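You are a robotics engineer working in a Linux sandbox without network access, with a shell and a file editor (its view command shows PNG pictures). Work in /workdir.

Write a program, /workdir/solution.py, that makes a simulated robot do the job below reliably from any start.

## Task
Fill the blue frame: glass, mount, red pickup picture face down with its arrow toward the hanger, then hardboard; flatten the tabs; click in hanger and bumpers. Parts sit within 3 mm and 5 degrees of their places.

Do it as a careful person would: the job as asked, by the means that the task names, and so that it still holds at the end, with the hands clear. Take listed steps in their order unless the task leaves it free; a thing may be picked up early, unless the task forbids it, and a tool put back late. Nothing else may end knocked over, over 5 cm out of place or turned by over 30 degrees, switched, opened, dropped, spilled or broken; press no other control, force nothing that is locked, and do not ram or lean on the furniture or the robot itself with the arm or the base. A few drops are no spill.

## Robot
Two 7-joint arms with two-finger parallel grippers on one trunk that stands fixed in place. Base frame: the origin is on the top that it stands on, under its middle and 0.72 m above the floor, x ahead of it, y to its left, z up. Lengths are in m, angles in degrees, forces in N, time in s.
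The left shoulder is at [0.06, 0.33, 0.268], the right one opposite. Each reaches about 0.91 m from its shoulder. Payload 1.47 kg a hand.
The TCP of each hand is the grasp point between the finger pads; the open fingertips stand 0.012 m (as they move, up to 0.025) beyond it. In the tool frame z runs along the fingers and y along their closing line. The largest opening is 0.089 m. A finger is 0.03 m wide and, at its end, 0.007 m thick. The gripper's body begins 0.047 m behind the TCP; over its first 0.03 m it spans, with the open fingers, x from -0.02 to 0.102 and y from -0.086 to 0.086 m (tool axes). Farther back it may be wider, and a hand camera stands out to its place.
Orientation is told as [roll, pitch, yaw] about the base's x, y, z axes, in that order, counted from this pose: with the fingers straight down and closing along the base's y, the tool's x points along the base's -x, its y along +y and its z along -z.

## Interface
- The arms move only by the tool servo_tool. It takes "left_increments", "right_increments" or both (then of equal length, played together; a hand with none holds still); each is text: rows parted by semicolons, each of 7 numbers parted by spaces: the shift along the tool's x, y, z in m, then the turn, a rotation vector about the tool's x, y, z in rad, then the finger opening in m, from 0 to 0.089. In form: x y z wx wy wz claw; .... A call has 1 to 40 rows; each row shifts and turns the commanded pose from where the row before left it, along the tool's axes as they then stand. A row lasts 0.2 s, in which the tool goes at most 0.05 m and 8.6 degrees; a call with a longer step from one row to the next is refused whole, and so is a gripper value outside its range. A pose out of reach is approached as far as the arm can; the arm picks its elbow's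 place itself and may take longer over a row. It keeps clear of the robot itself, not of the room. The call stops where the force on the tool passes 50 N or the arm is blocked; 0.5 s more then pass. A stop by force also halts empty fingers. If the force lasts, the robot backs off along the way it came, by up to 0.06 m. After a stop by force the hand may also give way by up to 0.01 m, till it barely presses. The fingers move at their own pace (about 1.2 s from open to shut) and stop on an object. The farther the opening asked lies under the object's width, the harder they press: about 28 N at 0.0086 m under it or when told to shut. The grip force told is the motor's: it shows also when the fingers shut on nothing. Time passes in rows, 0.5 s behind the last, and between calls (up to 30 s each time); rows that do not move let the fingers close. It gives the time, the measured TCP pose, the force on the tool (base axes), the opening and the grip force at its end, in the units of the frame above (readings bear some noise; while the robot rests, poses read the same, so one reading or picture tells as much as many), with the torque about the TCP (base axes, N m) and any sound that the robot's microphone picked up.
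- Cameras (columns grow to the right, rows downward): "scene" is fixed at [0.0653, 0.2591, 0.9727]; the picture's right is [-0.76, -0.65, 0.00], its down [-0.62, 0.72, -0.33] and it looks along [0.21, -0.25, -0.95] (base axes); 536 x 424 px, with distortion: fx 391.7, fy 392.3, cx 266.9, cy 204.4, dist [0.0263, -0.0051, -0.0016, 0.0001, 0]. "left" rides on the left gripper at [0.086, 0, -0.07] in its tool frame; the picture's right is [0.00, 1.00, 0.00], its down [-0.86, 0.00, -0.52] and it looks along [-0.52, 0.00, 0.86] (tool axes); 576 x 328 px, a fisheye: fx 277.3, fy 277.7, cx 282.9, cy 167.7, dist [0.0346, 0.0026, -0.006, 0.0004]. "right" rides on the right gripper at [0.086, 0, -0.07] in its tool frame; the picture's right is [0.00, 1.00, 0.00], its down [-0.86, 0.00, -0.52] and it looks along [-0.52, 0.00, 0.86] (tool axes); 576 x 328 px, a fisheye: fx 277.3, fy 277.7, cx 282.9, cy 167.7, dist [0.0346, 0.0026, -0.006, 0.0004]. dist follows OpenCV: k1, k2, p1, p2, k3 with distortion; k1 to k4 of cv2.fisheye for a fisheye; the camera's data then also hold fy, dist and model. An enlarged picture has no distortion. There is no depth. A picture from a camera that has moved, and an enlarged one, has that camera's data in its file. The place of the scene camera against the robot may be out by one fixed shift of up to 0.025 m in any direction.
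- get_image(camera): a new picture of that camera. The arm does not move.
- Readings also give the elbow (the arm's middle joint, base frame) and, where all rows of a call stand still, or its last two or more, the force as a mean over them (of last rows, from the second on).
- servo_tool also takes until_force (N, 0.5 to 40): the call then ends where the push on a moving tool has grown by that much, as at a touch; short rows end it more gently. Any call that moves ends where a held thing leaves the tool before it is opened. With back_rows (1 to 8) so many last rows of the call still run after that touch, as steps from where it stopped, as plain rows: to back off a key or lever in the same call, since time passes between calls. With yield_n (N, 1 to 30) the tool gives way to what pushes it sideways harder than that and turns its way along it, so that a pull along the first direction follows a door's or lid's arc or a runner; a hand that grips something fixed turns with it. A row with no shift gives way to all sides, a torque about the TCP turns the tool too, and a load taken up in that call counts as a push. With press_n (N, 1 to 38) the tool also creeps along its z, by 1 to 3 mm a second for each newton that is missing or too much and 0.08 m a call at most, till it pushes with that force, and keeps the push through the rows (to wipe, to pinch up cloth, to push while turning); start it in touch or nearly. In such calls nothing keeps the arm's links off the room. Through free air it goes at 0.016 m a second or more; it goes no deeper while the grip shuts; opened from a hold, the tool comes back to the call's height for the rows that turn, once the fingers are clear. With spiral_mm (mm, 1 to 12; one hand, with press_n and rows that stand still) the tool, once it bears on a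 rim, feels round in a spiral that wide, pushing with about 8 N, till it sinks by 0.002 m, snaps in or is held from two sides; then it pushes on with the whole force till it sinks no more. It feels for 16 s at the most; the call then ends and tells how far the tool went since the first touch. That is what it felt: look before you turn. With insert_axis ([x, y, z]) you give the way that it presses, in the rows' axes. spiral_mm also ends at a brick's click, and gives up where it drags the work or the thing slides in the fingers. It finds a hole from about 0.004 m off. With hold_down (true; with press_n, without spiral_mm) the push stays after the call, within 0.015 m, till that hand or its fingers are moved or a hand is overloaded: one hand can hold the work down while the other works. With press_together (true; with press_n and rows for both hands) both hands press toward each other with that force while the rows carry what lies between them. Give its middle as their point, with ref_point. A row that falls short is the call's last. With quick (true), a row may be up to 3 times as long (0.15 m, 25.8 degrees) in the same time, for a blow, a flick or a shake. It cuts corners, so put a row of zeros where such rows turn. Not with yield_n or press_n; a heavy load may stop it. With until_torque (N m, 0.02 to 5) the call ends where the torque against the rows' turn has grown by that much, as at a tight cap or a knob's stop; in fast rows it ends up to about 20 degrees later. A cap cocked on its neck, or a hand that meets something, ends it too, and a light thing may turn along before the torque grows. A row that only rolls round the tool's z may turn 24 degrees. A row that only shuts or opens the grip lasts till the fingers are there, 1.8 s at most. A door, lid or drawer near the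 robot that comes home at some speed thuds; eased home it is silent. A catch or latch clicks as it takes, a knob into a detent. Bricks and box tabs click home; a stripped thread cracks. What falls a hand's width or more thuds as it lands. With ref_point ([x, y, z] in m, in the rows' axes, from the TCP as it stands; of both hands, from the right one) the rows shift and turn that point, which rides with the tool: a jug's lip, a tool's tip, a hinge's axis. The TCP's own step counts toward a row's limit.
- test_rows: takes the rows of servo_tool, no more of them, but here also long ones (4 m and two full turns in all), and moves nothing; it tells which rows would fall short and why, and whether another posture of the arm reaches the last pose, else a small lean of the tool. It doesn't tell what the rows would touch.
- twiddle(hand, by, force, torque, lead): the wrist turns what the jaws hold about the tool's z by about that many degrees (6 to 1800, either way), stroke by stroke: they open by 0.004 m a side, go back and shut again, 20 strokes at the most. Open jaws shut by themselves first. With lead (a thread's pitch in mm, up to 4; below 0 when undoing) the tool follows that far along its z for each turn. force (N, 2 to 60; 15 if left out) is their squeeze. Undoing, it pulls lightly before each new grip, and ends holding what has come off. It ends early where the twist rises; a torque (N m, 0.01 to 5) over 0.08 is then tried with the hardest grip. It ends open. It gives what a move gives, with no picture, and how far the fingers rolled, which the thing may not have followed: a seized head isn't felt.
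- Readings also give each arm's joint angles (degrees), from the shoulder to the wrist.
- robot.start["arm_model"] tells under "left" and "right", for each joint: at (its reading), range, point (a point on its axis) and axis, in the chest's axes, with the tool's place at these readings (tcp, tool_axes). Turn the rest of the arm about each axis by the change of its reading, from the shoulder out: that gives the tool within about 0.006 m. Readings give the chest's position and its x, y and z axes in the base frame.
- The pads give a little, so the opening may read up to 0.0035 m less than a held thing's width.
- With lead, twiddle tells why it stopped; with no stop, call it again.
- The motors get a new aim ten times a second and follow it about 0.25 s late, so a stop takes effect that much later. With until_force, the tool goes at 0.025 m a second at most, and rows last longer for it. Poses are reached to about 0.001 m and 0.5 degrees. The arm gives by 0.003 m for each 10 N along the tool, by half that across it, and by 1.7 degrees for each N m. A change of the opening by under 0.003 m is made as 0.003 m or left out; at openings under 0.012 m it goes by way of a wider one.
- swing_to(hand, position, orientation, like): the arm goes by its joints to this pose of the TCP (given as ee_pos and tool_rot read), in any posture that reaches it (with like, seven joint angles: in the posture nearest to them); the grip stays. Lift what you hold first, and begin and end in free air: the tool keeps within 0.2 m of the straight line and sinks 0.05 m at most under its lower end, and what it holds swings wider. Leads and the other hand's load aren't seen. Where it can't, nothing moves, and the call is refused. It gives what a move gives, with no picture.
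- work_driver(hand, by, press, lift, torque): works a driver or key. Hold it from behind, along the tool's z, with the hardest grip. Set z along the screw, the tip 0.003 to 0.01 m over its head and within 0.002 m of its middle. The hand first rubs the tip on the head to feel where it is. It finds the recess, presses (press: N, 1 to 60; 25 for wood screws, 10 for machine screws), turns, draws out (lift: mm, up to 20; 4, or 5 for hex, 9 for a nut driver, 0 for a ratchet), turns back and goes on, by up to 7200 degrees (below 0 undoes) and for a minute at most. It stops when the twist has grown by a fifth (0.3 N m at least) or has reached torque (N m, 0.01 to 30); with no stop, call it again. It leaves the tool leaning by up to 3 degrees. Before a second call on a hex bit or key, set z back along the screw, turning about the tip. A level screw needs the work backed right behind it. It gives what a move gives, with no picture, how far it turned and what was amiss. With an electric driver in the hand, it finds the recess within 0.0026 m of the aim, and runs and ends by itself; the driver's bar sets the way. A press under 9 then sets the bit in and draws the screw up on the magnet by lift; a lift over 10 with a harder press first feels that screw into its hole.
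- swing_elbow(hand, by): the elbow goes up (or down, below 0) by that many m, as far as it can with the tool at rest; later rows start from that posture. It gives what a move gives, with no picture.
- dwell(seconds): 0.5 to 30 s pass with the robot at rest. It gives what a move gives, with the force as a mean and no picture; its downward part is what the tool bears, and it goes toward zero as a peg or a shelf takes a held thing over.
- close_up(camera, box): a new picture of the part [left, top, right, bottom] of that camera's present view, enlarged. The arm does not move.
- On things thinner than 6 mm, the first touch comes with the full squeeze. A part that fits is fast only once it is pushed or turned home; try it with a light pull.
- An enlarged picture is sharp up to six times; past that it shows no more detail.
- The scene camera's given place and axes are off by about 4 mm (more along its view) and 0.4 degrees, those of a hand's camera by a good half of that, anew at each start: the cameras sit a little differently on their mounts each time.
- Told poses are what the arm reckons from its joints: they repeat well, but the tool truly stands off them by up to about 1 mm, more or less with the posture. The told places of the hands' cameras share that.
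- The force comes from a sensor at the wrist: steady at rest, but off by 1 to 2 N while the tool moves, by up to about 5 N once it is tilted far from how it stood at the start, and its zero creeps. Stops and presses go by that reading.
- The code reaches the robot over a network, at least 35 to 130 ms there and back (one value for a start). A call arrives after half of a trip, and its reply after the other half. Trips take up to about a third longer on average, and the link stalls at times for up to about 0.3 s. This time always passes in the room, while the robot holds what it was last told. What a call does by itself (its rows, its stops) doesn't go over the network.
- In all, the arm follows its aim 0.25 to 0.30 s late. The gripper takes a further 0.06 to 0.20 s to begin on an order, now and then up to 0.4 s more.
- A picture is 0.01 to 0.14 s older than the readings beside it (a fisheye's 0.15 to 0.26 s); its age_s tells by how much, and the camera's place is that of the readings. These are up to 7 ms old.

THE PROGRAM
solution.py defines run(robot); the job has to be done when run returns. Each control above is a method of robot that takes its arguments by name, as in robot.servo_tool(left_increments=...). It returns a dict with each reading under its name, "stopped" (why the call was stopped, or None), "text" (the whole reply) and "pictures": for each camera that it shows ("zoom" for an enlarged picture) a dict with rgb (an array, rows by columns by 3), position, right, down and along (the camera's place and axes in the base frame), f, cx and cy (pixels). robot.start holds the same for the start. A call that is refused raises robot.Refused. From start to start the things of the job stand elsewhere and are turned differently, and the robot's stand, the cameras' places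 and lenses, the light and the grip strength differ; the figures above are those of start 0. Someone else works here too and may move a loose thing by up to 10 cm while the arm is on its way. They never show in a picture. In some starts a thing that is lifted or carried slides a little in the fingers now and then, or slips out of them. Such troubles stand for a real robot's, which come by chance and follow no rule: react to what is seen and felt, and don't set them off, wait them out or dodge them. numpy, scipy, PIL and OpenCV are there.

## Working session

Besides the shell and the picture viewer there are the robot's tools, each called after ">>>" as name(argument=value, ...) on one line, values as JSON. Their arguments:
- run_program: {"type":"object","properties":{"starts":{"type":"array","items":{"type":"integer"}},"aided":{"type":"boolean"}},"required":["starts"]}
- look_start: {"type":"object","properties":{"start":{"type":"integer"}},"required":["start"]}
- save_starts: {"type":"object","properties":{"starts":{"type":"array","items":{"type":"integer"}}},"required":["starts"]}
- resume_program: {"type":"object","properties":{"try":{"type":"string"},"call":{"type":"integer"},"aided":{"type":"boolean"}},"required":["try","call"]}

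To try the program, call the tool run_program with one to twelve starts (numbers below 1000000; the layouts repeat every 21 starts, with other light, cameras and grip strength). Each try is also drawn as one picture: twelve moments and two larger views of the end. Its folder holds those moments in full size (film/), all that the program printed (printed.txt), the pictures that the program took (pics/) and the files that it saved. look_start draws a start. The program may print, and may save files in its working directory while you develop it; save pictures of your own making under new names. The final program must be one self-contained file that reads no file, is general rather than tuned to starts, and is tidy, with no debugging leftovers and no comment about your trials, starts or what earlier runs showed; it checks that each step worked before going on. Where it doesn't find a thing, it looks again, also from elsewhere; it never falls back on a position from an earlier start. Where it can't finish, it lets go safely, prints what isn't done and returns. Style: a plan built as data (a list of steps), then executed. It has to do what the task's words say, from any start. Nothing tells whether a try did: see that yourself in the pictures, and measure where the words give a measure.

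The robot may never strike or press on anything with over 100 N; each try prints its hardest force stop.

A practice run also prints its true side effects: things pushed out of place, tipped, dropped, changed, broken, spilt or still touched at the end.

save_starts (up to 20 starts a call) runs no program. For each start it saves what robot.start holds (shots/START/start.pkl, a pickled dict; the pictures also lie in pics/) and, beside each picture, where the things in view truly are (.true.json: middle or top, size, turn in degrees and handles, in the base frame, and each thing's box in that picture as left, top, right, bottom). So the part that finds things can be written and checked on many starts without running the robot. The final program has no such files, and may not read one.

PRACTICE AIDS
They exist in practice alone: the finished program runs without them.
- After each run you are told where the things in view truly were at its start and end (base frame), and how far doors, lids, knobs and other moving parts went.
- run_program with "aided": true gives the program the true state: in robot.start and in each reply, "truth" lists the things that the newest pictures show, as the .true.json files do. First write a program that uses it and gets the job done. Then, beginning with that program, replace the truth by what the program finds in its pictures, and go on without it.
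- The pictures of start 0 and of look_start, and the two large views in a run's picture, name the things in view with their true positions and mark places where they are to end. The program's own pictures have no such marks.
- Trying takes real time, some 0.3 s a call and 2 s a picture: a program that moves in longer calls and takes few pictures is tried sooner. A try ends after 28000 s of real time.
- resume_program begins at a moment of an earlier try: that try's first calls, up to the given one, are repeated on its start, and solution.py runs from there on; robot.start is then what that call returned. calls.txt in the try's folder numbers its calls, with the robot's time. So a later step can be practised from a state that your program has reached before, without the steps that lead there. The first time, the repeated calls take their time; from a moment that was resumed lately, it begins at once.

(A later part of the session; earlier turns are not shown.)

```bash
cd /workdir && cat w/core.py w/see.py
```

```text
import collections
import contextlib
import itertools
import math
import time

import cv2
import numpy as np
from scipy.ndimage import gaussian_filter1d, maximum_filter1d
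from scipy.optimize import least_squares
from scipy.spatial.distance import cdist
from scipy.spatial.transform import Rotation

# --------------------------------------------------------------------------- poses
X, Y, Z = np.eye(3)
TOOL_DOWN = np.diag([-1.0, 1.0, -1.0])


class Trouble(Exception):
    """A step did not work."""


class NoWay(Trouble):
    """An arm cannot get to a place."""


def unit(v):
    return np.asarray(v, float) / np.linalg.norm(v)


def wrap(degrees):
    return (degrees + 180.0) % 360.0 - 180.0


def azimuth(v):
    return math.degrees(math.atan2(v[1], v[0]))


def heading(degrees):
    return np.array([math.cos(math.radians(degrees)), math.sin(math.radians(degrees)), 0.0])


def spin(vector):
    """The rotation matrix of a rotation vector."""
    return cv2.Rodrigues(np.asarray(vector, float))[0]


def turn(axis, degrees):
    return spin(np.asarray(axis, float) * math.radians(degrees))


def rotvec(rotation):
    return Rotation.from_matrix(rotation).as_rotvec()


def pose(place=(0, 0, 0), rotation=np.eye(3)):
    result = np.eye(4)
    result[:3, :3], result[:3, 3] = rotation, place
    return result


def nudge(six):
    return pose(six[:3], spin(six[3:6]))


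def inverse(a):
    return pose(-a[:3, :3].T @ a[:3, 3], a[:3, :3].T)


def apply(a, points):
    return np.asarray(points, float) @ a[:3, :3].T + a[:3, 3]


def shifted(a, by):
    return pose(a[:3, 3] + by, a[:3, :3])


def at_height(a, z):
    return pose([a[0, 3], a[1, 3], z], a[:3, :3])


def turned(a, axis, degrees, about):
    rotation = turn(axis, degrees)
    return pose(about + rotation @ (a[:3, 3] - about), rotation @ a[:3, :3])


def basis(y, z):
    """The rotation with these y and z axes."""
    return np.array([np.cross(y, z), y, z]).T


def placed(rotation, local, place):
    """The pose with this rotation that puts its own point `local` at `place`."""
    return pose(np.asarray(place, float) - rotation @ np.asarray(local, float), rotation)


def downward(yaw, pitch=0.0, roll=0.0):
    """Fingers down, the camera looking toward `yaw`; a positive pitch steepens its view."""
    return turn(Z, yaw) @ turn(Y, pitch) @ turn(X, roll) @ TOOL_DOWN


def gap(a, b):
    """Distance and angle (degrees) between two poses."""
    return np.linalg.norm(a[:3, 3] - b[:3, 3]), math.degrees(np.linalg.norm(rotvec(a[:3, :3].T @ b[:3, :3])))


def between(a, b, step, degrees):
    """Even steps from pose a (left out) to pose b."""
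    distance, angle = gap(a, b)
    count = max(1, math.ceil(distance / step - 1e-6), math.ceil(angle / degrees - 1e-6))
    whole = rotvec(a[:3, :3].T @ b[:3, :3])
    return [pose(a[:3, 3] + (b[:3, 3] - a[:3, 3]) * s, a[:3, :3] @ spin(whole * s))
            for s in np.arange(1, count + 1) / count]


# --------------------------------------------------------------------------- pictures
CAMERA_MOUNT = pose([0.086, 0.0, -0.07], turn(Y, -31.2) @ turn(Z, 90))


class View:
    """A picture with the camera that took it."""

    def __init__(self, picture, correction=np.eye(4)):
        self.rgb = np.asarray(picture["rgb"])
        axes = np.array([picture["right"], picture["down"], picture["along"]], float).T
        self.told = pose(picture["position"], Rotation.from_matrix(axes).as_matrix())
        self.camera = self.told @ correction
        self.lens = np.array([[picture["f"], 0, picture["cx"]],
                              [0, picture.get("fy", picture["f"]), picture["cy"]], [0, 0, 1.0]])
        self.model = picture.get("model")
        self.dist = np.array(picture["dist"], float) if self.model else None
        self.free = np.ones(self.rgb.shape[:2], np.uint8)

    @property
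    def eye(self):
        return self.camera[:3, 3]

    def project(self, points, camera=None):
        points = np.asarray(points, float)
        local = apply(inverse(self.camera if camera is None else camera), points.reshape(-1, 3))
        flat = local[:, :2] / np.maximum(local[:, 2:], 1e-4)
        radius = np.maximum(np.linalg.norm(flat, axis=1, keepdims=True), 1e-9)
        if self.model == "fisheye":
            angle = np.arctan(radius)
            flat = flat / radius * angle * np.polyval([*self.dist[::-1], 1], angle ** 2)
        elif self.model:
            flat = flat * np.polyval([self.dist[1], self.dist[0], 1], np.minimum(radius, 1.5) ** 2)
        return (flat * np.diag(self.lens)[:2] + self.lens[:2, 2]).reshape(points.shape[:-1] + (2,))

    def ray(self, pixels):
        pixels = np.asarray(pixels, float)
        flat = pixels.reshape(-1, 1, 2)
        if self.model == "fisheye":
            flat = cv2.fisheye.undistortPoints(flat, self.lens, self.dist)
        else:
            flat = cv2.undistortPoints(flat, self.lens, self.dist)
        rays = np.c_[flat.reshape(-1, 2), np.ones(len(flat))] @ self.camera[:3, :3].T
        return (rays / np.linalg.norm(rays, axis=1, keepdims=True)).reshape(pixels.shape[:-1] + (3,))

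    def on_plane(self, pixels, point, normal=Z):
        rays = self.ray(pixels)
        return self.eye + rays * (((point - self.eye) @ normal) / (rays @ normal))[..., None]

    def leave_out(self, balls):
        """Marks what lies behind these balls (x, y, z, radius) as unseen."""
        height, width = self.free.shape
        rays = self.ray(np.dstack(np.meshgrid(np.arange(2, width, 4), np.arange(2, height, 4))))
        middles = balls[:, :3] - self.eye
        grazing = np.sqrt(np.maximum(np.sum(middles ** 2, 1) - (balls[:, 3] + 0.003) ** 2, 0))
        self.free = cv2.resize(np.all(rays @ middles.T < grazing, axis=2).astype(np.uint8), (width, height))
        return self

    def inside(self, pixels, margin=2):
        bounded = np.clip(pixels, margin, np.array(self.free.shape[::-1]) - 1 - margin)
        return np.all(bounded == pixels, axis=-1) & (self.free[bounded[..., 1].astype(int), bounded[..., 0].astype(int)] > 0)

    def sample(self, pixels):
        """Colours at a two-dimensional array of pixels."""
        pixels = np.asarray(pixels, np.float32)
        return cv2.remap(self.rgb.astype(np.float32), pixels[..., 0], pixels[..., 1], cv2.INTER_LINEAR,
                         borderMode=cv2.BORDER_REPLICATE)

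    def scale(self, point):
        """Pixels to the metre at a point."""
        return self.lens[0, 0] / apply(inverse(self.camera), point)[2]


# --------------------------------------------------------------------------- kinematics
class Chain:
    """One arm's kinematics, from the robot's own model."""

    def __init__(self, model, chest):
        self.zero = np.array(model["at"], float)
        self.limits = np.array(model["range"], float)
        self.points = apply(chest, model["point"])
        self.axes = np.array([unit(a) for a in model["axis"]]) @ chest[:3, :3].T
        self.tool = chest @ pose(model["tcp"], Rotation.from_matrix(np.array(model["tool_axes"]).T).as_matrix())

    def forward(self, joints):
        """The tool's pose, and a point on each joint's axis with that axis."""
        rotation, shift, points, axes = np.eye(3), np.zeros(3), [], []
        for point, axis, angle in zip(self.points, self.axes, np.radians(joints - self.zero)):
            points.append(rotation @ point + shift)
            axes.append(rotation @ axis)
            rotation = rotation @ spin(axis * angle)
            shift = points[-1] - rotation @ point
        return pose(shift, rotation) @ self.tool, np.array(points), np.array(axes)

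    def solve(self, joints, target, rounds, free=np.ones(7)):
        """The least change of the free joints that reaches the target, or None."""
        joints = np.array(joints, float)
        for _ in range(rounds):
            tool, points, axes = self.forward(joints)
            error = np.r_[target[:3, 3] - tool[:3, 3], 0.3 * rotvec(target[:3, :3] @ tool[:3, :3].T)]
            if np.linalg.norm(error) < 5e-4:
                return joints
            jacobian = np.vstack([np.cross(axes, tool[:3, 3] - points).T, 0.3 * axes.T]) * free
            change = jacobian.T @ np.linalg.solve(jacobian @ jacobian.T + 1e-5 * np.eye(6), error)
            joints += np.degrees(change) * min(1.0, 0.6 / np.abs(change).max())
        return None

    def room(self, joints):
        """Degrees left to the nearest joint limit."""
        return min((joints - self.limits[:, 0]).min(), (self.limits[:, 1] - joints).min())

    def follow(self, joints, path):
        """The postures that the servo takes along a path of poses, or None where it would fall short."""
        postures, here = [], self.forward(joints)[0]
        for target in path:
            for here in between(here, target, 0.025, 10.0):
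                before, joints = joints, self.solve(joints, here, 6)
                if joints is None or self.room(joints) < 3 or np.abs(joints - before).max() > 35:
                    return None
                postures.append(joints)
        return postures

    def postures(self, target):
        """Elbow-up postures that reach a pose."""
        found = []
        wrist = apply(target, [0, 0, -0.25]) - self.points[0]
        for swivel in (0, 20, -20):
            seed = np.array([azimuth(wrist) * self.axes[0][2] - 0.8 * swivel, -10, swivel, 125, 0, 70, 0.0])
            tool = self.forward(seed)[0]
            seed[6] = np.degrees(rotvec(target[:3, :3] @ tool[:3, :3].T) @ self.forward(seed)[2][6])
            joints = self.solve(seed, target, 30, np.array([1, 1, 0, 1, 1, 1, 1.0]))
            if joints is not None and self.room(wrap(joints)) > 4:
                found.append(wrap(joints))
        return found


# --------------------------------------------------------------------------- shapes and their edges
class Shape:
    """Upright convex prisms, each (outline, low, high), with points along their edges."""

    def __init__(self, spacing, *prisms):
        self.solids, rows = [], []
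        for outline, low, high in prisms:
            following = np.roll(outline, -1, axis=0)
            sides = [unit([b[1] - a[1], a[0] - b[0], 0]) for a, b in zip(outline, following)]
            self.solids.append((np.array([*sides, Z, -Z]), np.r_[np.sum(np.array(sides)[:, :2] * outline, 1), high, -low]))
            for k, (a, b) in enumerate(zip(outline, following)):
                for start, end, neighbour, sharp in (((*a, high), (*b, high), Z, True), ((*a, low), (*b, low), -Z, True),
                                                     ((*a, low), (*a, high), sides[k - 1], len(outline) == 4)):
                    run = np.subtract(end, start)
                    count = math.ceil(np.linalg.norm(run) / spacing)
                    rows += [[*(start + run * (i + 0.5) / count), *(run / count), *sides[k], *neighbour, sharp]
                             for i in range(count)]
        self.points, self.runs, self.face, self.neighbour, self.sharp = np.hsplit(np.array(rows), [3, 6, 9, 12])

    def hides(self, points, eye):
        hidden = np.zeros(len(points), bool)
        for normals, offsets in self.solids:
            slope = (eye - points) @ normals.T + 1e-12
            cross = (offsets - 5e-5 - points @ normals.T) / slope
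            hidden |= np.where(slope < 0, cross, 0).max(1) < np.where(slope > 0, cross, 1).min(1)
        return hidden

    def edges(self, at, view, blockers=()):
        """The edge points that show in a view, and the piece of edge that each stands for."""
        eye = apply(inverse(at), view.eye)
        one, two = (np.sum(normals * (eye - self.points), 1) > 0 for normals in (self.face, self.neighbour))
        shown = (one ^ two) | (one & two & (self.sharp[:, 0] > 0))
        shown[shown] = ~self.hides(self.points[shown], eye)
        points, runs = apply(at, self.points[shown]), self.runs[shown] @ at[:3, :3].T
        keep = view.inside(view.project(points), 4)
        for shape, place in blockers:
            keep &= ~shape.hides(apply(inverse(place), points), apply(inverse(place), view.eye))
        return points[keep], runs[keep]


def slab(length, width, low, high, middle=(0, 0)):
    return np.array([[-1, -1], [1, -1], [1, 1], [-1, 1]]) * [length / 2, width / 2] + middle, low, high


def rod(radius, low, high, x=0.0, sides=32):
    return np.array([heading(360 * k / sides)[:2] * radius + [x, 0] for k in range(sides)]), low, high


def edge_profiles(view, pixels, along, reach):
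    """How clearly an edge (0 to 1) runs along `along`, at half pixels up to `reach` across it."""
    across = along[:, ::-1] * [1, -1]
    grid = pixels[:, None] + across[:, None] * np.arange(-reach, reach + 0.1, 0.5)[:, None]
    colours = np.mean([view.sample(grid + along[:, None] * side) for side in (-2, -1, 0, 1, 2)], axis=0)
    change = np.linalg.norm(gaussian_filter1d(np.log(colours + 20), 1.6, axis=1, order=1), axis=2)
    return change / (maximum_filter1d(change, 9, axis=1) + 0.012)


def fit(shape, views, start, leeway, axes=None, blockers=()):
    """Moves a shape till its edges lie on edges in the views; gives its pose and the share that does.

    `leeway` holds the likely shifts (m) and turns (degrees) about the given axes."""
    axes = pose(start[:3, 3]) if axes is None else axes
    twists = np.diag(np.r_[leeway[:3], np.radians(leeway[3:])])[np.array(leeway) > 0]
    size, chance = len(twists), np.random.default_rng(0)

    def moved(amounts):
        return axes @ nudge(amounts @ twists) @ inverse(axes) @ start
    amounts, share = np.zeros(size), 0.0
    for spread in (1.0, 0.3, 0.08):
        at, seen = moved(amounts), []
        for view in views:
            points, runs = shape.edges(at, view, blockers)
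            if len(points) < 4:
                continue
            pixels = view.project(points)
            along = view.project(points + runs / 2) - view.project(points - runs / 2)
            length = np.linalg.norm(along, axis=1) + 1e-9
            along /= length[:, None]
            shifts = [view.project(apply(moved(amounts + 0.01 * one) @ inverse(at), points)) - pixels for one in np.eye(size)]
            seen.append((view, pixels, along, length / view.scale(at[:3, 3]), 100 * np.sum(shifts * (along[:, ::-1] * [1, -1]), 2)))
        if not seen:
            return start, 0.0
        slopes, weights = np.hstack([s[4] for s in seen]), np.hstack([s[3] for s in seen])
        reach = int(min(120, 6 + 2.5 * spread * np.linalg.norm(slopes, axis=0).max()))
        table = np.vstack([edge_profiles(*s[:3], reach) for s in seen])
        middle, scatter = np.zeros(size), np.eye(size) * spread
        for _ in range(12):
            blur = np.median(np.linalg.norm(scatter @ slopes, axis=0)) * 0.35
            soft = maximum_filter1d(table, 1 + 2 * int(blur), axis=1)
            tries = middle + chance.standard_normal((150 * size, size)) @ scatter
            columns = np.clip(np.rint(2 * (tries @ slopes + reach)).astype(int), 0, table.shape[1] - 1)
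            shares = soft[np.arange(len(table)), columns] @ weights / weights.sum()
            order = np.argsort(0.004 * np.sum((amounts + tries) ** 2, 1) - shares)[:15 * size]
            middle, share = tries[order].mean(0), shares[order[0]]
            scatter = np.linalg.cholesky(np.atleast_2d(np.cov(tries[order].T)) * 1.3 + 1e-8 * np.eye(size)).T
        amounts = amounts + middle
    return moved(amounts), share


def flattened(view, plane, half, pitch):
    """The view laid onto the x-y plane of a pose (rows along y), and which of it is in the picture."""
    x, y = np.meshgrid(*(np.arange(-round(h / pitch), round(h / pitch) + 1) * pitch for h in half))
    points = apply(plane, np.dstack([x, y, 0 * x]))
    pixels = view.project(points)
    ahead = apply(inverse(view.camera), points)
    return view.sample(pixels), view.inside(pixels) & (ahead[..., 2] > 0.3 * np.linalg.norm(ahead, axis=2)), points


def blueness(colours):
    return (colours[..., 2] - colours[..., 0]) / (colours[..., 2] + colours[..., 0] + 25)


# --------------------------------------------------------------------------- the frame
# The frame's pose has its origin in the middle of its upper side and its y toward the hanger.
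FRAME_HALF = np.array([0.113, 0.088])
RECESS_HALF = np.array([0.0915, 0.0665])
RECESS_DEPTH = 0.0095
FRAME_HEIGHT = 0.02
HOLES = np.array([[0.101, 0.076, 0], [-0.101, 0.076, 0], [-0.101, -0.076, 0], [0.101, -0.076, 0],
                  [0.016, 0.077, 0], [-0.016, 0.077, 0]])
HOLE_RADII = [0.00245] * 4 + [0.00205] * 2
FRAME = Shape(0.006, slab(*2 * FRAME_HALF - 0.001, -0.017, -0.0003), slab(*2 * RECESS_HALF + 0.001, 0, 0))
# A tab's pose has its origin on the hinge and its y toward the recess.
TABS = [pose([x, y, -0.001], turn(Z, yaw)) for x, y, yaw in (
    (0.05, 0.0665, 180), (-0.05, 0.0665, 180), (-0.0915, 0, -90), (-0.05, -0.0665, 0), (0.05, -0.0665, 0), (0.0915, 0, 90))]
BENCH = pose([0.27, 0, 0])


def spot_frame(views, around=BENCH, half=(0.35, 0.6)):
    """The frame's rough pose, either way round, from the ring of blue that it makes; or None."""
    votes, count = 0, 0
    for view in views:
        colours, seen, points = flattened(view, pose([*around[:2, 3], FRAME_HEIGHT]), half, 0.002)
        votes, count = votes + seen * (blueness(colours) > 0.19), count + seen
    blue = (votes / np.maximum(count, 1)).astype(np.float32)
    grid = np.dstack(np.meshgrid(*[np.arange(-80, 81) * 0.002] * 2))
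    best = (0.3, None)
    for yaw in range(0, 180, 2):
        outside = (np.abs(grid @ turn(Z, yaw)[:2, :2]) - FRAME_HALF).max(2)
        ring, beside = (outside < 0) & (outside > -0.026), (np.abs(outside + 0.013) < 0.035) & (np.abs(outside + 0.013) > 0.017)
        match = cv2.filter2D(blue, -1, ring / ring.sum() - beside / beside.sum(), borderType=cv2.BORDER_CONSTANT)
        if match.max() > best[0]:
            best = match.max(), pose(points.reshape(-1, 3)[match.argmax()], turn(Z, yaw))
    return best[1]


def disc(inner, outer):
    """A kernel that covers a ring with these radii in pixels."""
    steps = np.arange(-math.ceil(outer), math.ceil(outer) + 1)
    radius = np.hypot(*np.meshgrid(steps, steps))
    return ((radius >= inner) & (radius <= outer)).astype(np.uint8)


def averaged(image, kernel):
    return cv2.filter2D(image, -1, kernel / kernel.sum())


def find_hole(view, frame, number):
    """The pixel in the middle of one of the frame's holes, or None."""
    pitch = 0.00025
    colours, seen, points = flattened(view, frame @ pose(HOLES[number]), (0.009, 0.009), pitch)
    radius, shade = HOLE_RADII[number] / pitch, cv2.GaussianBlur(colours[..., 2], (0, 0), 2)
    ring = disc(radius + 7, radius + 10)
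    wood = cv2.erode((seen & (blueness(cv2.GaussianBlur(colours, (0, 0), 2)) > 0.12)) * shade, ring, borderValue=0)
    contrast = 1 - averaged(shade, disc(0, 0.7 * radius)) / (wood + 1e-3)
    if contrast.max() < 0.2:
        return None
    row, column = np.unravel_index(contrast.argmax(), contrast.shape)
    near = np.hypot(*(np.indices(shade.shape) - np.array([row, column])[:, None, None])) < radius + 7
    rim, dark = averaged(shade, ring)[row, column], shade[near].min()
    weight = np.clip(((rim - shade) / (rim - dark) - 0.3) / 0.4, 0, 1) * near
    if not 0.5 < weight.sum() / (math.pi * radius ** 2) < 1.7:
        return None
    return view.project(np.tensordot(weight, points, 2) / weight.sum())


def find_holes(view, frame):
    """The pixels of the open holes by their numbers."""
    found = {number: find_hole(view, frame, number) for number in range(len(HOLES))}
    return {number: pixel for number, pixel in found.items() if pixel is not None}


def fit_frame(view, guess, blockers=()):
    """The frame's pose near a guess, from its edges and open holes; or None."""
    frame, share = fit(FRAME, [view], guess, (0.006, 0.006, 0, 0, 0, 2), blockers=blockers)
    if share < 0.42:
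        return None
    holes = find_holes(view, frame)
    if len(holes) >= 3:
        seen = apply(inverse(frame), view.on_plane(list(holes.values()), frame[:3, 3], frame[:3, 2]))
        known = HOLES[list(holes)]
        yaw = np.angle(np.vdot((known - known.mean(0)) @ [1, 1j, 0], (seen - seen.mean(0)) @ [1, 1j, 0]), deg=True)
        change = placed(turn(Z, yaw), known.mean(0), seen.mean(0))
        if np.abs(apply(change, known) - seen).max() < 0.001:
            return frame @ change
    return frame


def tab_contrast(view, tab):
    """How much the place where a flat tab ends differs from the hardboard on both sides of it."""
    shade = np.log(flattened(view, tab @ pose([0, 0.008, 0]), (0.012, 0.002), 0.0005)[0] + 20).mean(0)
    return min(np.linalg.norm(shade[21:28].mean(0) - side.mean(0)) for side in (shade[:8], shade[-8:]))


def calibrate(sightings, frame):
    """From (view, holes) pairs: the frame's pose, the correction of the camera's mount and whether all fits."""
    doubt = np.r_[[0.02, 0.02, 0.0005, 0.01, 0.01, 0.2], [0.003] * 3, [0.005] * 3, np.tile([0.0004] * 3 + [0.0007] * 3, len(sightings))]
    frame = at_height(frame, FRAME_HEIGHT)

    def misfit(x):
        at, errors = frame @ nudge(x[:6]), []
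        for (view, holes), sag in zip(sightings, x[12:].reshape(-1, 6)):
            pixels = view.project(apply(at, HOLES[list(holes)]), view.told @ nudge(x[6:12] + sag))
            errors.append((pixels - list(holes.values())) / view.scale(frame[:3, 3]))
        return np.vstack(errors).ravel()
    best = least_squares(lambda x: np.r_[misfit(x) / 0.0001, x / doubt], 0 * doubt, x_scale=doubt).x
    return frame @ nudge(best[:6]), nudge(best[6:12]), np.abs(best / doubt)[6:].max() < 4 and np.abs(misfit(best)).max() < 0.001


# --------------------------------------------------------------------------- the sheets
# A sheet's pose has its origin in the middle of its upper edge, its x along that edge and its z up.
SHEET_LENGTH, SHEET_WIDTH = 0.18, 0.13
RACK_TOP = 0.134
THICKNESS = {"glass": 0.002, "mount": 0.0016, "picture": 0.0012, "hardboard": 0.003}
ARROW = np.array([[0, 45], [17, 15], [5.5, 15], [5.5, -28], [-5.5, -28], [-5.5, 15], [-17, 15]]) / 1000
SHEET = Shape(0.005, slab(SHEET_LENGTH, 0.002, -SHEET_WIDTH, 0))


def spot_sheets(views):
    """Rough poses of the four upright sheets, from the upper edges on which the views agree; or None."""
    fields, count = [], 0
    for view in views:
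        colours, seen, points = flattened(view, shifted(BENCH, Z * RACK_TOP), (0.3, 0.55), 0.001)
        down, across = np.gradient(np.log(cv2.GaussianBlur(colours, (0, 0), 0.8) + 20), axis=(0, 1))
        field = cv2.GaussianBlur(np.dstack([np.sum(down ** 2 - across ** 2, 2), -2 * np.sum(down * across, 2)]), (0, 0), 1.5)
        field = field / (np.linalg.norm(field, axis=2, keepdims=True) + 0.001)
        fields.append(np.where(seen[..., None], field, np.nan)[::2, ::2])
        count = count + seen[::2, ::2]
    points, grid = points[::2, ::2], np.dstack(np.meshgrid(*[np.arange(-46, 47) * 0.002] * 2))
    best = (0.25, None)
    for yaw in range(0, 180, 2):
        agreed = np.where(count > 1, np.fmin.reduce(np.array(fields) @ heading(2 * yaw)[:2]), 0).clip(0).astype(np.float32)
        line = averaged(agreed, np.clip(1 - np.abs(grid @ heading(yaw + 90)[:2]) / 0.002, 0, 1)
                        * (np.abs(grid @ heading(yaw)[:2]) < SHEET_LENGTH / 2))
        found = []
        for _ in THICKNESS:
            found.append((line.max(), pose(points.reshape(-1, 3)[line.argmax()], turn(Z, yaw))))
            line[np.abs((points - found[-1][1][:3, 3]) @ heading(yaw + 90)) < 0.015] = 0
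            line[np.linalg.norm(points - found[0][1][:3, 3], axis=2) > 0.16] = 0
        if np.mean([score for score, _ in found]) > best[0]:
            best = np.mean([score for score, _ in found]), [at for _, at in found]
    return best[1]


def edge_colour(views, sheet):
    """The colour of a sheet's upper edge."""
    edge = apply(sheet, np.outer(np.linspace(-0.08, 0.08, 40), X))
    return np.median(np.vstack([view.sample(view.project(edge)[None])[0][view.inside(view.project(edge))] for view in views]), 0)


def arrow_match(view, sheet):
    """How well the face of a sheet shows an arrow toward its upper edge, and toward its lower edge."""
    pitch = 0.001
    colours = flattened(view, sheet @ pose([0, 0, -SHEET_WIDTH / 2], basis(Z, Y)), (0.036, 0.054), pitch)[0]
    shade = np.log(colours.sum(2) + 20)
    shade -= np.median(shade, axis=1, keepdims=True)
    arrow = cv2.fillPoly(np.zeros((97, 61), np.float32), [np.rint(ARROW / pitch + [30, 48]).astype(np.int32)], -1.0)
    return [cv2.matchTemplate(shade, way, cv2.TM_CCOEFF_NORMED).max() for way in (arrow, arrow[::-1].copy())]


# --------------------------------------------------------------------------- hanger and bumpers
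# Their poses have the origin where they bear on the frame, z away from the pegs and x along the hanger.
PART_TOP, PEG = 0.009, 0.006
PARTS = {"bumper": Shape(0.0012, rod(0.0069, 0, 0.0085), rod(0.0023, -PEG, 0, sides=12)),
         "hanger": Shape(0.0015, slab(0.044, 0.012, 0.006, PART_TOP), slab(0.012, 0.012, 0, 0.006, (0.016, 0)),
                         slab(0.012, 0.012, 0, 0.006, (-0.016, 0)), rod(0.0018, -PEG, 0, 0.016, 12), rod(0.0018, -PEG, 0, -0.016, 12))}
LEAST_EVIDENCE = {"bumper": 0.017, "hanger": 0.06}
# How a part may rest: its roll (on its pegs, tipped onto its rim, on its side, on its back), the height of its
# origin and the yaws that look different.
TIPPED = 52
RESTS = {"bumper": [(0, PEG, [0]), (TIPPED, 0.0055, range(0, 360, 45)), (90, 0.007, range(0, 360, 45)), (180, PART_TOP, [0])],
         "hanger": [(0, PEG, range(0, 180, 20)), (90, 0.006, range(0, 360, 20)), (180, PART_TOP, range(0, 180, 20))]}


def part_colour(kind, colours):
    """A measure in which white plastic or brass stands out from the bench."""
    red, green, blue = np.moveaxis(colours + 8, -1, 0)
    if kind == "bumper":
        return np.log(np.minimum(red, blue) + 20) - 0.7 * np.abs(np.log(red / blue))
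    return np.log(np.minimum(red, 1.35 * green) / blue).clip(0.55)


def spot_parts(kind, views, around=BENCH, half=(0.3, 0.55)):
    """Places on a level top where such a part may lie, with their scores, the likeliest first."""
    maps = []
    for view in views:
        colours, seen, points = flattened(view, pose(around[:3, 3] + Z * 0.009), half, 0.001)
        measure = cv2.GaussianBlur(part_colour(kind, colours), (0, 0), 1.0)
        size = 6 if kind == "bumper" else 16
        raised = cv2.morphologyEx(measure, cv2.MORPH_TOPHAT, disc(0, 13))
        blob = cv2.GaussianBlur(raised, (0, 0), 0.6 * size) - averaged(raised, disc(2 * size, 2 * size + 4))
        maps.append(np.where(cv2.erode(seen.astype(np.uint8), disc(0, size)) > 0, blob, np.inf))
    maps = np.sort(maps, axis=0)
    count = np.isfinite(maps).sum(0)
    score = np.where(count >= min(2, len(views)), np.take_along_axis(maps, (count // 3)[None], 0)[0], 0)
    peaks = (score == cv2.dilate(score, disc(0, 2 * size))) & (score > 0.01)
    order = np.argsort(-score[peaks])
    return list(zip(points[peaks][order] - Z * 0.009, score[peaks][order]))


def evidence(shape, views, at, blockers=()):
    """The length of the shape's edges (m a view) that the views bear out, less that which they belie."""
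    total = 0.0
    for view in views:
        points, runs = shape.edges(at, view, blockers)
        if len(points):
            along = view.project(points + runs / 2) - view.project(points - runs / 2)
            length = np.linalg.norm(along, axis=1) + 1e-9
            clarity = edge_profiles(view, view.project(points), along / length[:, None], 8)[:, 13:20].max(1)
            total += (clarity - 0.35) @ length / view.scale(at[:3, 3])
    return total / len(views)


def rest_axes(part, roll):
    """Axes in a part's middle whose z points away from what the part rests on."""
    return part @ pose([0, 0, 0.004], turn(X, -roll))


def find_part(kind, views, near):
    """The roll and pose of the part that rests near a place, or None."""
    spots = spot_parts(kind, views, pose(near), (0.035, 0.035))
    if not spots:
        return None
    spot = min(spots, key=lambda spot: np.linalg.norm(spot[0][:2] - near[:2]) / spot[1] ** 2)[0]
    shape, found = PARTS[kind], []
    for roll, height, yaws in RESTS[kind]:
        starts = [at_height(placed(turn(Z, yaw) @ turn(X, roll), [0, 0, 0.004], spot), near[2] + height + 0.002) for yaw in yaws]
        at = max((fit(shape, views, start, (0.005, 0.005, 0.003, 0, 0, yaws[-1] / len(yaws) / 2))[0] for start in starts),
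                 key=lambda at: evidence(shape, views, at))
        singly = [evidence(shape, [view], fit(shape, [view], at, (0.0006, 0.0006, 0, 0, 0, 0))[0]) for view in views]
        afloat = max(0, abs(at[2, 3] - near[2] - height) - 0.003)
        found.append((np.mean(singly) - afloat, roll, at))
    support, roll, at = max(found, key=lambda f: f[0])
    log('FOUND', kind, roll, at[:3, 3] * 1000, round(azimuth(at[:3, 0])), {r: round(1000 * max(f[0] for f in found if f[1] == r)) for r, _, _ in RESTS[kind]})  #DEV
    return (roll, at) if support > LEAST_EVIDENCE[kind] else None
```

```bash
cd /workdir && cat w/arm.py
```

```text
# --------------------------------------------------------------------------- bulk
OPEN = 0.088
CLUTTER = 0.04
STIFFNESS = 3600
ROBOT_BODY = [(pose([0.0, 0.0, 0.05]), np.array([0.05, 0.05, 0.05])),
              (pose([-0.02, 0.0, 0.1]), np.array([0.095, 0.026, 0.011])),
              (pose([0.0, 0.0, 0.5]), np.array([0.03, 0.03, 0.5]))]
# High postures, fingers down, through which an arm swings where the straight way is barred.
HUBS = [np.array([swing, shoulder, 0, elbow, 0, 180.0 - shoulder - elbow, roll]) for swing in (0, 35, 70, 100)
        for shoulder, elbow in ((-20, 120), (-15, 85), (15, 95)) for roll in (-110, 0, 110)]
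COVERS = {"bumper": np.array([[0, 0, 0.003, 0.009]]),
          "hanger": np.array([[x, 0, 0.002, 0.009] for x in (-0.016, 0, 0.016)]),
          **dict.fromkeys(THICKNESS, np.array([[x, 0, z, 0.004] for x in np.linspace(-0.09, 0.09, 9)
                                               for z in np.linspace(-0.13, 0, 7)]))}


def fingertip(opening):
    """How far the fingertips stand beyond the TCP."""
    return 0.0115 + 0.055 * (math.sqrt(1 - (opening / 0.11 - 0.148) ** 2) - 0.75)


def fingers(opening):
    """The fingers as a shape in the tool's frame."""
    return Shape(0.01, *(slab(0.03, 0.012, -0.05, fingertip(opening), (0, side * (opening / 2 + 0.006))) for side in (1, -1)))


def mirrored(balls):
    return np.vstack([balls, np.array(balls) * [1, -1, 1, 1]])


def finger_balls(opening):
    """Balls (x, y, z, radius) in the tool's frame that cover the fingers."""
    tip, side = fingertip(opening), opening / 2
    return mirrored([(x, side + 0.0035, tip - 0.0035, 0.0035) for x in (-0.0115, -0.004, 0.004, 0.0115)] +
                    [(x, side + 0.007, tip - back, 0.008) for x in (-0.007, 0.007) for back in (0.014, 0.027, 0.04)] +
                    [(0, side + 0.018, tip - 0.058, 0.019)])


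def hand_balls(opening):
    """Balls that cover the gripper's body and its camera."""
    return np.vstack([mirrored([(0, 0.035 + 0.35 * opening, -0.061, 0.02), (0, 0.025, -0.1, 0.038), (0, 0.043, -0.16, 0.013),
                                (-0.044, 0.01, -0.09, 0.017), (-0.044, 0.01, -0.11, 0.017)]),
                      [(0, 0, -0.145, 0.045), (0.091, 0, -0.077, 0.021), (0.058, 0, -0.103, 0.015)]])


def moved_balls(a, balls):
    return np.c_[apply(a, balls[:, :3]), balls[:, 3]]


def ball_row(start, end, radius, count):
    return np.c_[np.linspace(start, end, count), np.full(count, radius)]


def ball_gap(some, others):
    return (cdist(some[:, :3], others[:, :3]) - some[:, 3:] - others[:, 3]).min()


def box_gap(balls, boxes):
    """The least gap between the balls and the boxes (pose, half size)."""
    gaps = [np.linalg.norm(np.maximum(np.abs((balls[:, :3] - at[:3, 3]) @ at[:3, :3]) - half, 0), axis=1) - balls[:, 3]
            for at, half in boxes]
    return np.min(gaps) if gaps else 1.0


def lowest_beside(balls):
    """How low the balls come to the left and right of the bench's working part."""
    return np.min((balls[:, 2] - balls[:, 3])[np.abs(balls[:, 1]) + balls[:, 3] > 0.58], initial=1.0)


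# --------------------------------------------------------------------------- arms
class Arm:
    """One arm with its hand and camera."""

    def __init__(self, cell, side):
        self.cell, self.robot, self.side = cell, cell.robot, side
        start = self.robot.start
        self.chain = Chain(start["arm_model"][side], pose(start["chest position"], np.array(start["chest axes"]).T))
        self.shoulder = self.chain.points[0]
        self.sign = np.sign(self.shoulder[1])
        self.rest = pose([0.43, 1.15 * self.shoulder[1], 0.33], downward(180))
        self.aim = self.tool
        self.opening = min(OPEN, self.width)
        self.correction = np.eye(4)
        self.holds, self.held = None, None
        self.trail = collections.deque(maxlen=8)

    # ---- readings
    def reading(self, name):
        return np.array(self.cell.readings[f"{self.side}_{name}"], float)

    @property
    def tool(self):
        angles = Rotation.from_euler("xyz", self.reading("tool_rot"), degrees=True)
        return pose(self.reading("ee_pos"), angles.as_matrix() @ TOOL_DOWN)

    @property
    def joints(self):
        return self.reading("joint angles")

    @property
    def width(self):
        return float(self.reading("grip_width"))

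    @property
    def force(self):
        return self.reading("contact_force")

    @property
    def load(self):
        """Balls in the tool's frame that cover what the hand holds."""
        return moved_balls(self.held, COVERS[self.holds]) if self.holds else np.zeros((0, 4))

    @property
    def other(self):
        return self.cell.right if self is self.cell.left else self.cell.left

    # ---- planning
    def bulk(self, joints, opening):
        """Balls that cover the upper arm, the arm from the elbow to the hand, and the fingers."""
        tool, points, axes = self.chain.forward(joints)
        along = unit(axes[4] * (axes[4] @ (points[4] - points[3])))
        upper = np.vstack([ball_row(points[0], points[2], 0.07, 5), [[*points[0], 0.095]]])
        lower = np.vstack([[[*points[3], 0.09], [*points[4], 0.07]],
                           ball_row(points[4] - 0.32 * along, points[4] - 0.07 * along, 0.065, 5),
                           ball_row(apply(tool, [0, 0, -0.25]), apply(tool, [0, 0, -0.19]), 0.052, 2),
                           moved_balls(tool, hand_balls(opening))])
        return upper, lower, moved_balls(tool, finger_balls(opening))

    def clear_of(self, opening, spare=(), load=True, other=None, margin=0.004, floor=-1.0, low=CLUTTER):
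        """A test of postures: is the arm off the bench, the robot and all things but the spared ones?"""
        boxes = [box for name, box in self.cell.things.items() if name not in spare]
        partner = np.vstack(self.other.bulk(*(other or (self.other.joints, self.other.opening)))[:2])
        load = self.load if load else self.load[:0]
        beside = min(0.4, lowest_beside(np.vstack(self.bulk(self.joints, opening)[:2])) - 0.02)

        def clear(joints):
            upper, lower, tips = self.bulk(joints, opening)
            tips = np.vstack([tips, moved_balls(self.chain.forward(joints)[0], load)])
            links, outer = np.vstack([upper, lower]), np.vstack([lower, tips])
            return ((lower[:, 2] - lower[:, 3]).min() > low and (tips[:, 2] - tips[:, 3]).min() > floor
                    and lowest_beside(links) > beside and box_gap(links, boxes) > 0.004 + margin and box_gap(tips, boxes) > margin
                    and box_gap(np.vstack([upper, outer]), ROBOT_BODY) > 0.006 and ball_gap(outer, self.cell.bases) > 0.006
                    and ball_gap(outer[2:], upper[-1:]) > -0.025 and ball_gap(np.vstack([upper, outer]), partner) > margin)
        return clear

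    def can_follow(self, joints, path, clear):
        postures = self.chain.follow(joints, path)
        return postures is not None and all(map(clear, postures))

    def posture_for(self, path, clear):
        """A posture at the path's first pose from which the servo can follow it in the clear, or None."""
        for joints in self.chain.postures(path[0]):
            if clear(joints) and self.can_follow(joints, path[1:], clear):
                return joints
        return None

    def ways_up(self, start, joints):
        """Poses over a start, with their postures, that the servo reaches in the clear."""
        near = self.clear_of(self.opening, margin=0.0)
        outward, homeward = (heading(azimuth(v)) for v in (start[:3, 3] - self.shoulder, self.rest[:3, 3] - start[:3, 3]))
        yield start, joints
        for lift in (0.04, 0.1, 0.18, 0.28):
            for way in (Z, unit(Z - start[:3, 2] + 0.8 * outward), unit(Z + 0.7 * homeward), unit(Z - 0.5 * outward)):
                postures = self.chain.follow(joints, [shifted(start, way * lift)])
                if postures and (not near(joints) or all(map(near, postures[1:]))):
                    yield shifted(start, way * lift), postures[-1]
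                    break

    def route(self, target, joints):
        """Poses with their postures: one to rise to, and those to swing through till over the target; or None."""
        far = self.clear_of(self.opening, margin=0.012, floor=CLUTTER)

        def free(first, last):
            line = np.linspace(first[1], last[1], 3 + int(np.abs(last[1] - first[1]).max() / 4))
            return all(map(far, line[::-4])) and all(map(far, line))
        outs = [out for out in self.ways_up(self.aim, self.joints) if far(out[1])]
        overs = [over for over in self.ways_up(target, joints) if far(over[1]) and self.chain.room(over[1]) > 10]
        for out, over in sorted(itertools.product(outs, overs), key=lambda pair: pair[0][0][2, 3] + pair[1][0][2, 3]):
            if free(out, over):
                return [out, over]
        hubs = [(self.chain.forward(hub)[0], hub) for hub in (*self.trail, *HUBS) if far(hub)]
        ways = [[out] for out in outs if overs]
        for way in ways:
            over = next((over for over in overs if len(way) > 1 and free(way[-1], over)), None)
            if over:
                return way + [over]
            reached = [free(way[-1], hub) for hub in hubs]
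            ways += [way + [hub] for hub in itertools.compress(hubs, reached)]
            hubs = [hub for hub, taken in zip(hubs, reached) if not taken]
        return None

    # ---- moving
    def rows(self, path):
        text, here = [], self.aim
        for there in path:
            step = inverse(here) @ there
            text.append(" ".join(f"{v:.6f}" for v in (*step[:3, 3], *rotvec(step[:3, :3]), self.opening)))
            here = there
        return {f"{self.side}_increments": "; ".join(text)}

    def steps(self, targets, step, degrees=7.5):
        path = [self.aim]
        for target in targets:
            path += between(path[-1], target, step, degrees)
        return path[1:]

    def play(self, path, **options):
        """Runs a row to each pose; gives why the servo stopped, or None."""
        for first in range(0, len(path), 40):
            rows = path[first:first + 40]
            stopped = self.cell.note(self.robot.servo_tool(**self.rows(rows), **options))
            self.aim = self.tool if stopped else rows[-1]
            if stopped:
                return stopped
        return None

    def move(self, *targets, step=0.035):
        """Moves through free air."""
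        stopped = self.play(self.steps(targets, step))
        distance, angle = gap(self.tool, self.aim)
        if stopped or distance > 0.005 or angle > 2.5:
            self.aim = self.tool
            raise Trouble(f"the {self.side} hand did not get through: {stopped or 'it fell short'}")

    def settle(self, target, local):
        """Moves to a pose, and on sideways till the readings put a point of the tool where that pose has it."""
        self.move(target, step=0.015)
        for allowed in (0.0004, 0.0005, 0.0006, 0.0007, 0.0008):
            error = (apply(target, local) - apply(self.tool, local)) * [1, 1, 0]
            if np.linalg.norm(error) < allowed:
                break
            self.move(shifted(self.aim, 0.6 * error))

    def feel(self, *targets, force=3.0, step=0.002):
        """Moves slowly till something is touched; tells whether it was."""
        stopped = self.play(self.steps(targets, step), until_force=force)
        if stopped and "as much as was asked" not in stopped:
            raise Trouble(f"the {self.side} hand was stopped: {stopped}")
        return bool(stopped)

    def press(self, force, drag=0 * Z, **options):
        """From a touch, keeps pushing straight down with a force while the tool sinks or is dragged sideways."""
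        path = [shifted(self.aim, drag * share) for share in np.linspace(0, 1, 7)]
        self.play(path, press_n=force, insert_axis=(-self.aim[2, :3]).tolist(), **options)

    def bear_down(self, force):
        """From a touch, pushes straight down till the hand bears that force."""
        start = self.aim
        for _ in range(7):
            missing = min(force - self.force[2], 46 - np.linalg.norm(self.force))
            if missing < 2 or start[2, 3] - self.aim[2, 3] > 0.025:
                break
            if self.play(self.steps([shifted(self.aim, -Z * missing / STIFFNESS)], 0.002)):
                raise Trouble(f"the {self.side} hand pushed too hard")

    def back_off(self, by):
        """Leaves a contact, in which the commanded pose may lie deeper than the tool."""
        self.play(self.steps([shifted(self.aim, by)], 0.012))
        if gap(self.tool, self.aim)[0] > 0.0015:
            self.aim = self.tool

    def grip(self, opening):
        if opening != self.opening:
            self.opening = opening
            self.play([self.aim])

    def reaches(self, *targets):
        return "fall short" not in self.robot.test_rows(**self.rows(self.steps(targets, 0.02)[:40]))["text"]

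    def swing(self, target, joints):
        angles = Rotation.from_matrix(target[:3, :3] @ TOOL_DOWN.T).as_euler("xyz", degrees=True)
        self.trail.append(self.joints)
        try:
            stopped = self.cell.note(self.robot.swing_to(hand=self.side, position=target[:3, 3].tolist(),
                                                         orientation=angles.tolist(), like=joints.tolist()))
        except self.robot.Refused:
            return False
        self.aim = self.tool if stopped else target
        if stopped:
            raise Trouble(f"the {self.side} arm was stopped: {stopped}")
        return True

    def travel(self, target, joints):
        """Goes to a pose in a given posture by a free way; tells whether there was one."""
        route = self.route(target, joints)
        if route is None:
            return False
        if route[0][0] is not self.aim:
            self.move(route[0][0])
        if not all(self.swing(*stop) for stop in route[1:]):
            return False
        if route[-1][0] is not target:
            if not self.reaches(target):
                return False
            self.move(target)
        return True

    def approach(self, options, plan, clear):
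        """Goes to the start of the path that `plan` makes of the first workable option; gives that option."""
        for option in options:
            path = plan(option)
            joints = self.posture_for(path, clear)
            if joints is not None and self.travel(path[0], joints) and (len(path) == 1 or self.reaches(*path[1:])):
                return option
        raise NoWay(f"the {self.side} hand finds no free way")

    def park(self):
        if gap(self.aim, self.rest)[0] > 0.01:
            self.approach((0, 0.05, 0.1), lambda lift: [shifted(self.rest, Z * lift)], self.clear_of(self.opening))

    # ---- looking
    def wide(self):
        time.sleep(0.25)
        return View(self.robot.get_image(camera=self.side)["pictures"][self.side], self.correction)

    def zoom(self, point, radius):
        """An enlarged picture of a ball around a point."""
        lens = self.cell.lenses[self.side]
        camera = self.tool @ CAMERA_MOUNT @ self.correction
        middle = lens.project(point, camera)
        half = np.clip(lens.lens[0, 0] * math.atan2(radius, np.linalg.norm(point - camera[:3, 3])), 28, 160)
        middle = np.clip(middle, half, np.array(lens.rgb.shape[1::-1]) - half)
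        box = [int(round(v)) for v in (*(middle - half), *(middle + half))]
        time.sleep(0.25)
        return View(self.robot.close_up(camera=self.side, box=box)["pictures"]["zoom"], self.correction)

    def look(self, point, radius, distance, angles, aside=0.0):
        """Pictures a place from the first of the (yaw, pitch) that the arm can take."""
        sight = apply(CAMERA_MOUNT, np.array([aside, -0.14, 0.99]) * distance)
        screens = np.vstack([self.cell.bases, *self.other.bulk(self.other.joints, self.other.opening)[:2]])

        def open_sight(at):
            line = ball_row(point, apply(at, CAMERA_MOUNT[:3, 3]), 0.008, 20)[2:]
            return ball_gap(line, screens) > 0 and box_gap(line, ROBOT_BODY) > 0
        self.approach(filter(open_sight, (placed(downward(*angle), sight, point) for angle in angles)), lambda at: [at],
                      self.clear_of(self.opening, margin=0.012, floor=CLUTTER))
        return self.zoom(point, radius).leave_out(np.vstack([moved_balls(self.tool, finger_balls(self.opening)), screens]))


class Cell:
    """The robot and what is known of the things around it."""

    def __init__(self, robot):
        self.robot, self.readings = robot, robot.start
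        self.things = {}
        self.clicks = 0
        self.left, self.right = self.arms = Arm(self, "left"), Arm(self, "right")
        self.bases = np.vstack([ball_row(arm.shoulder * [1, 1, 0], arm.shoulder, 0.062, 10) for arm in self.arms])
        self.lenses = {side: View(robot.start["pictures"][side]) for side in ("left", "right")}

    def note(self, reply):
        self.readings = reply
        self.clicks += any(sound in str(reply.get("heard", "")) for sound in ("snap", "click"))
        return reply["stopped"]

    def nearest_first(self, point):
        return sorted(self.arms, key=lambda arm: np.linalg.norm(point - arm.shoulder))

    def with_either_arm(self, point, action):
        """Does something at a place with the nearer arm, or with the other where that finds no way."""
        near, far = self.nearest_first(point)
        for arm in (near, far):
            with contextlib.suppress(NoWay):
                arm.other.park()
                return action(arm)
        far.park()
        return action(near)
```

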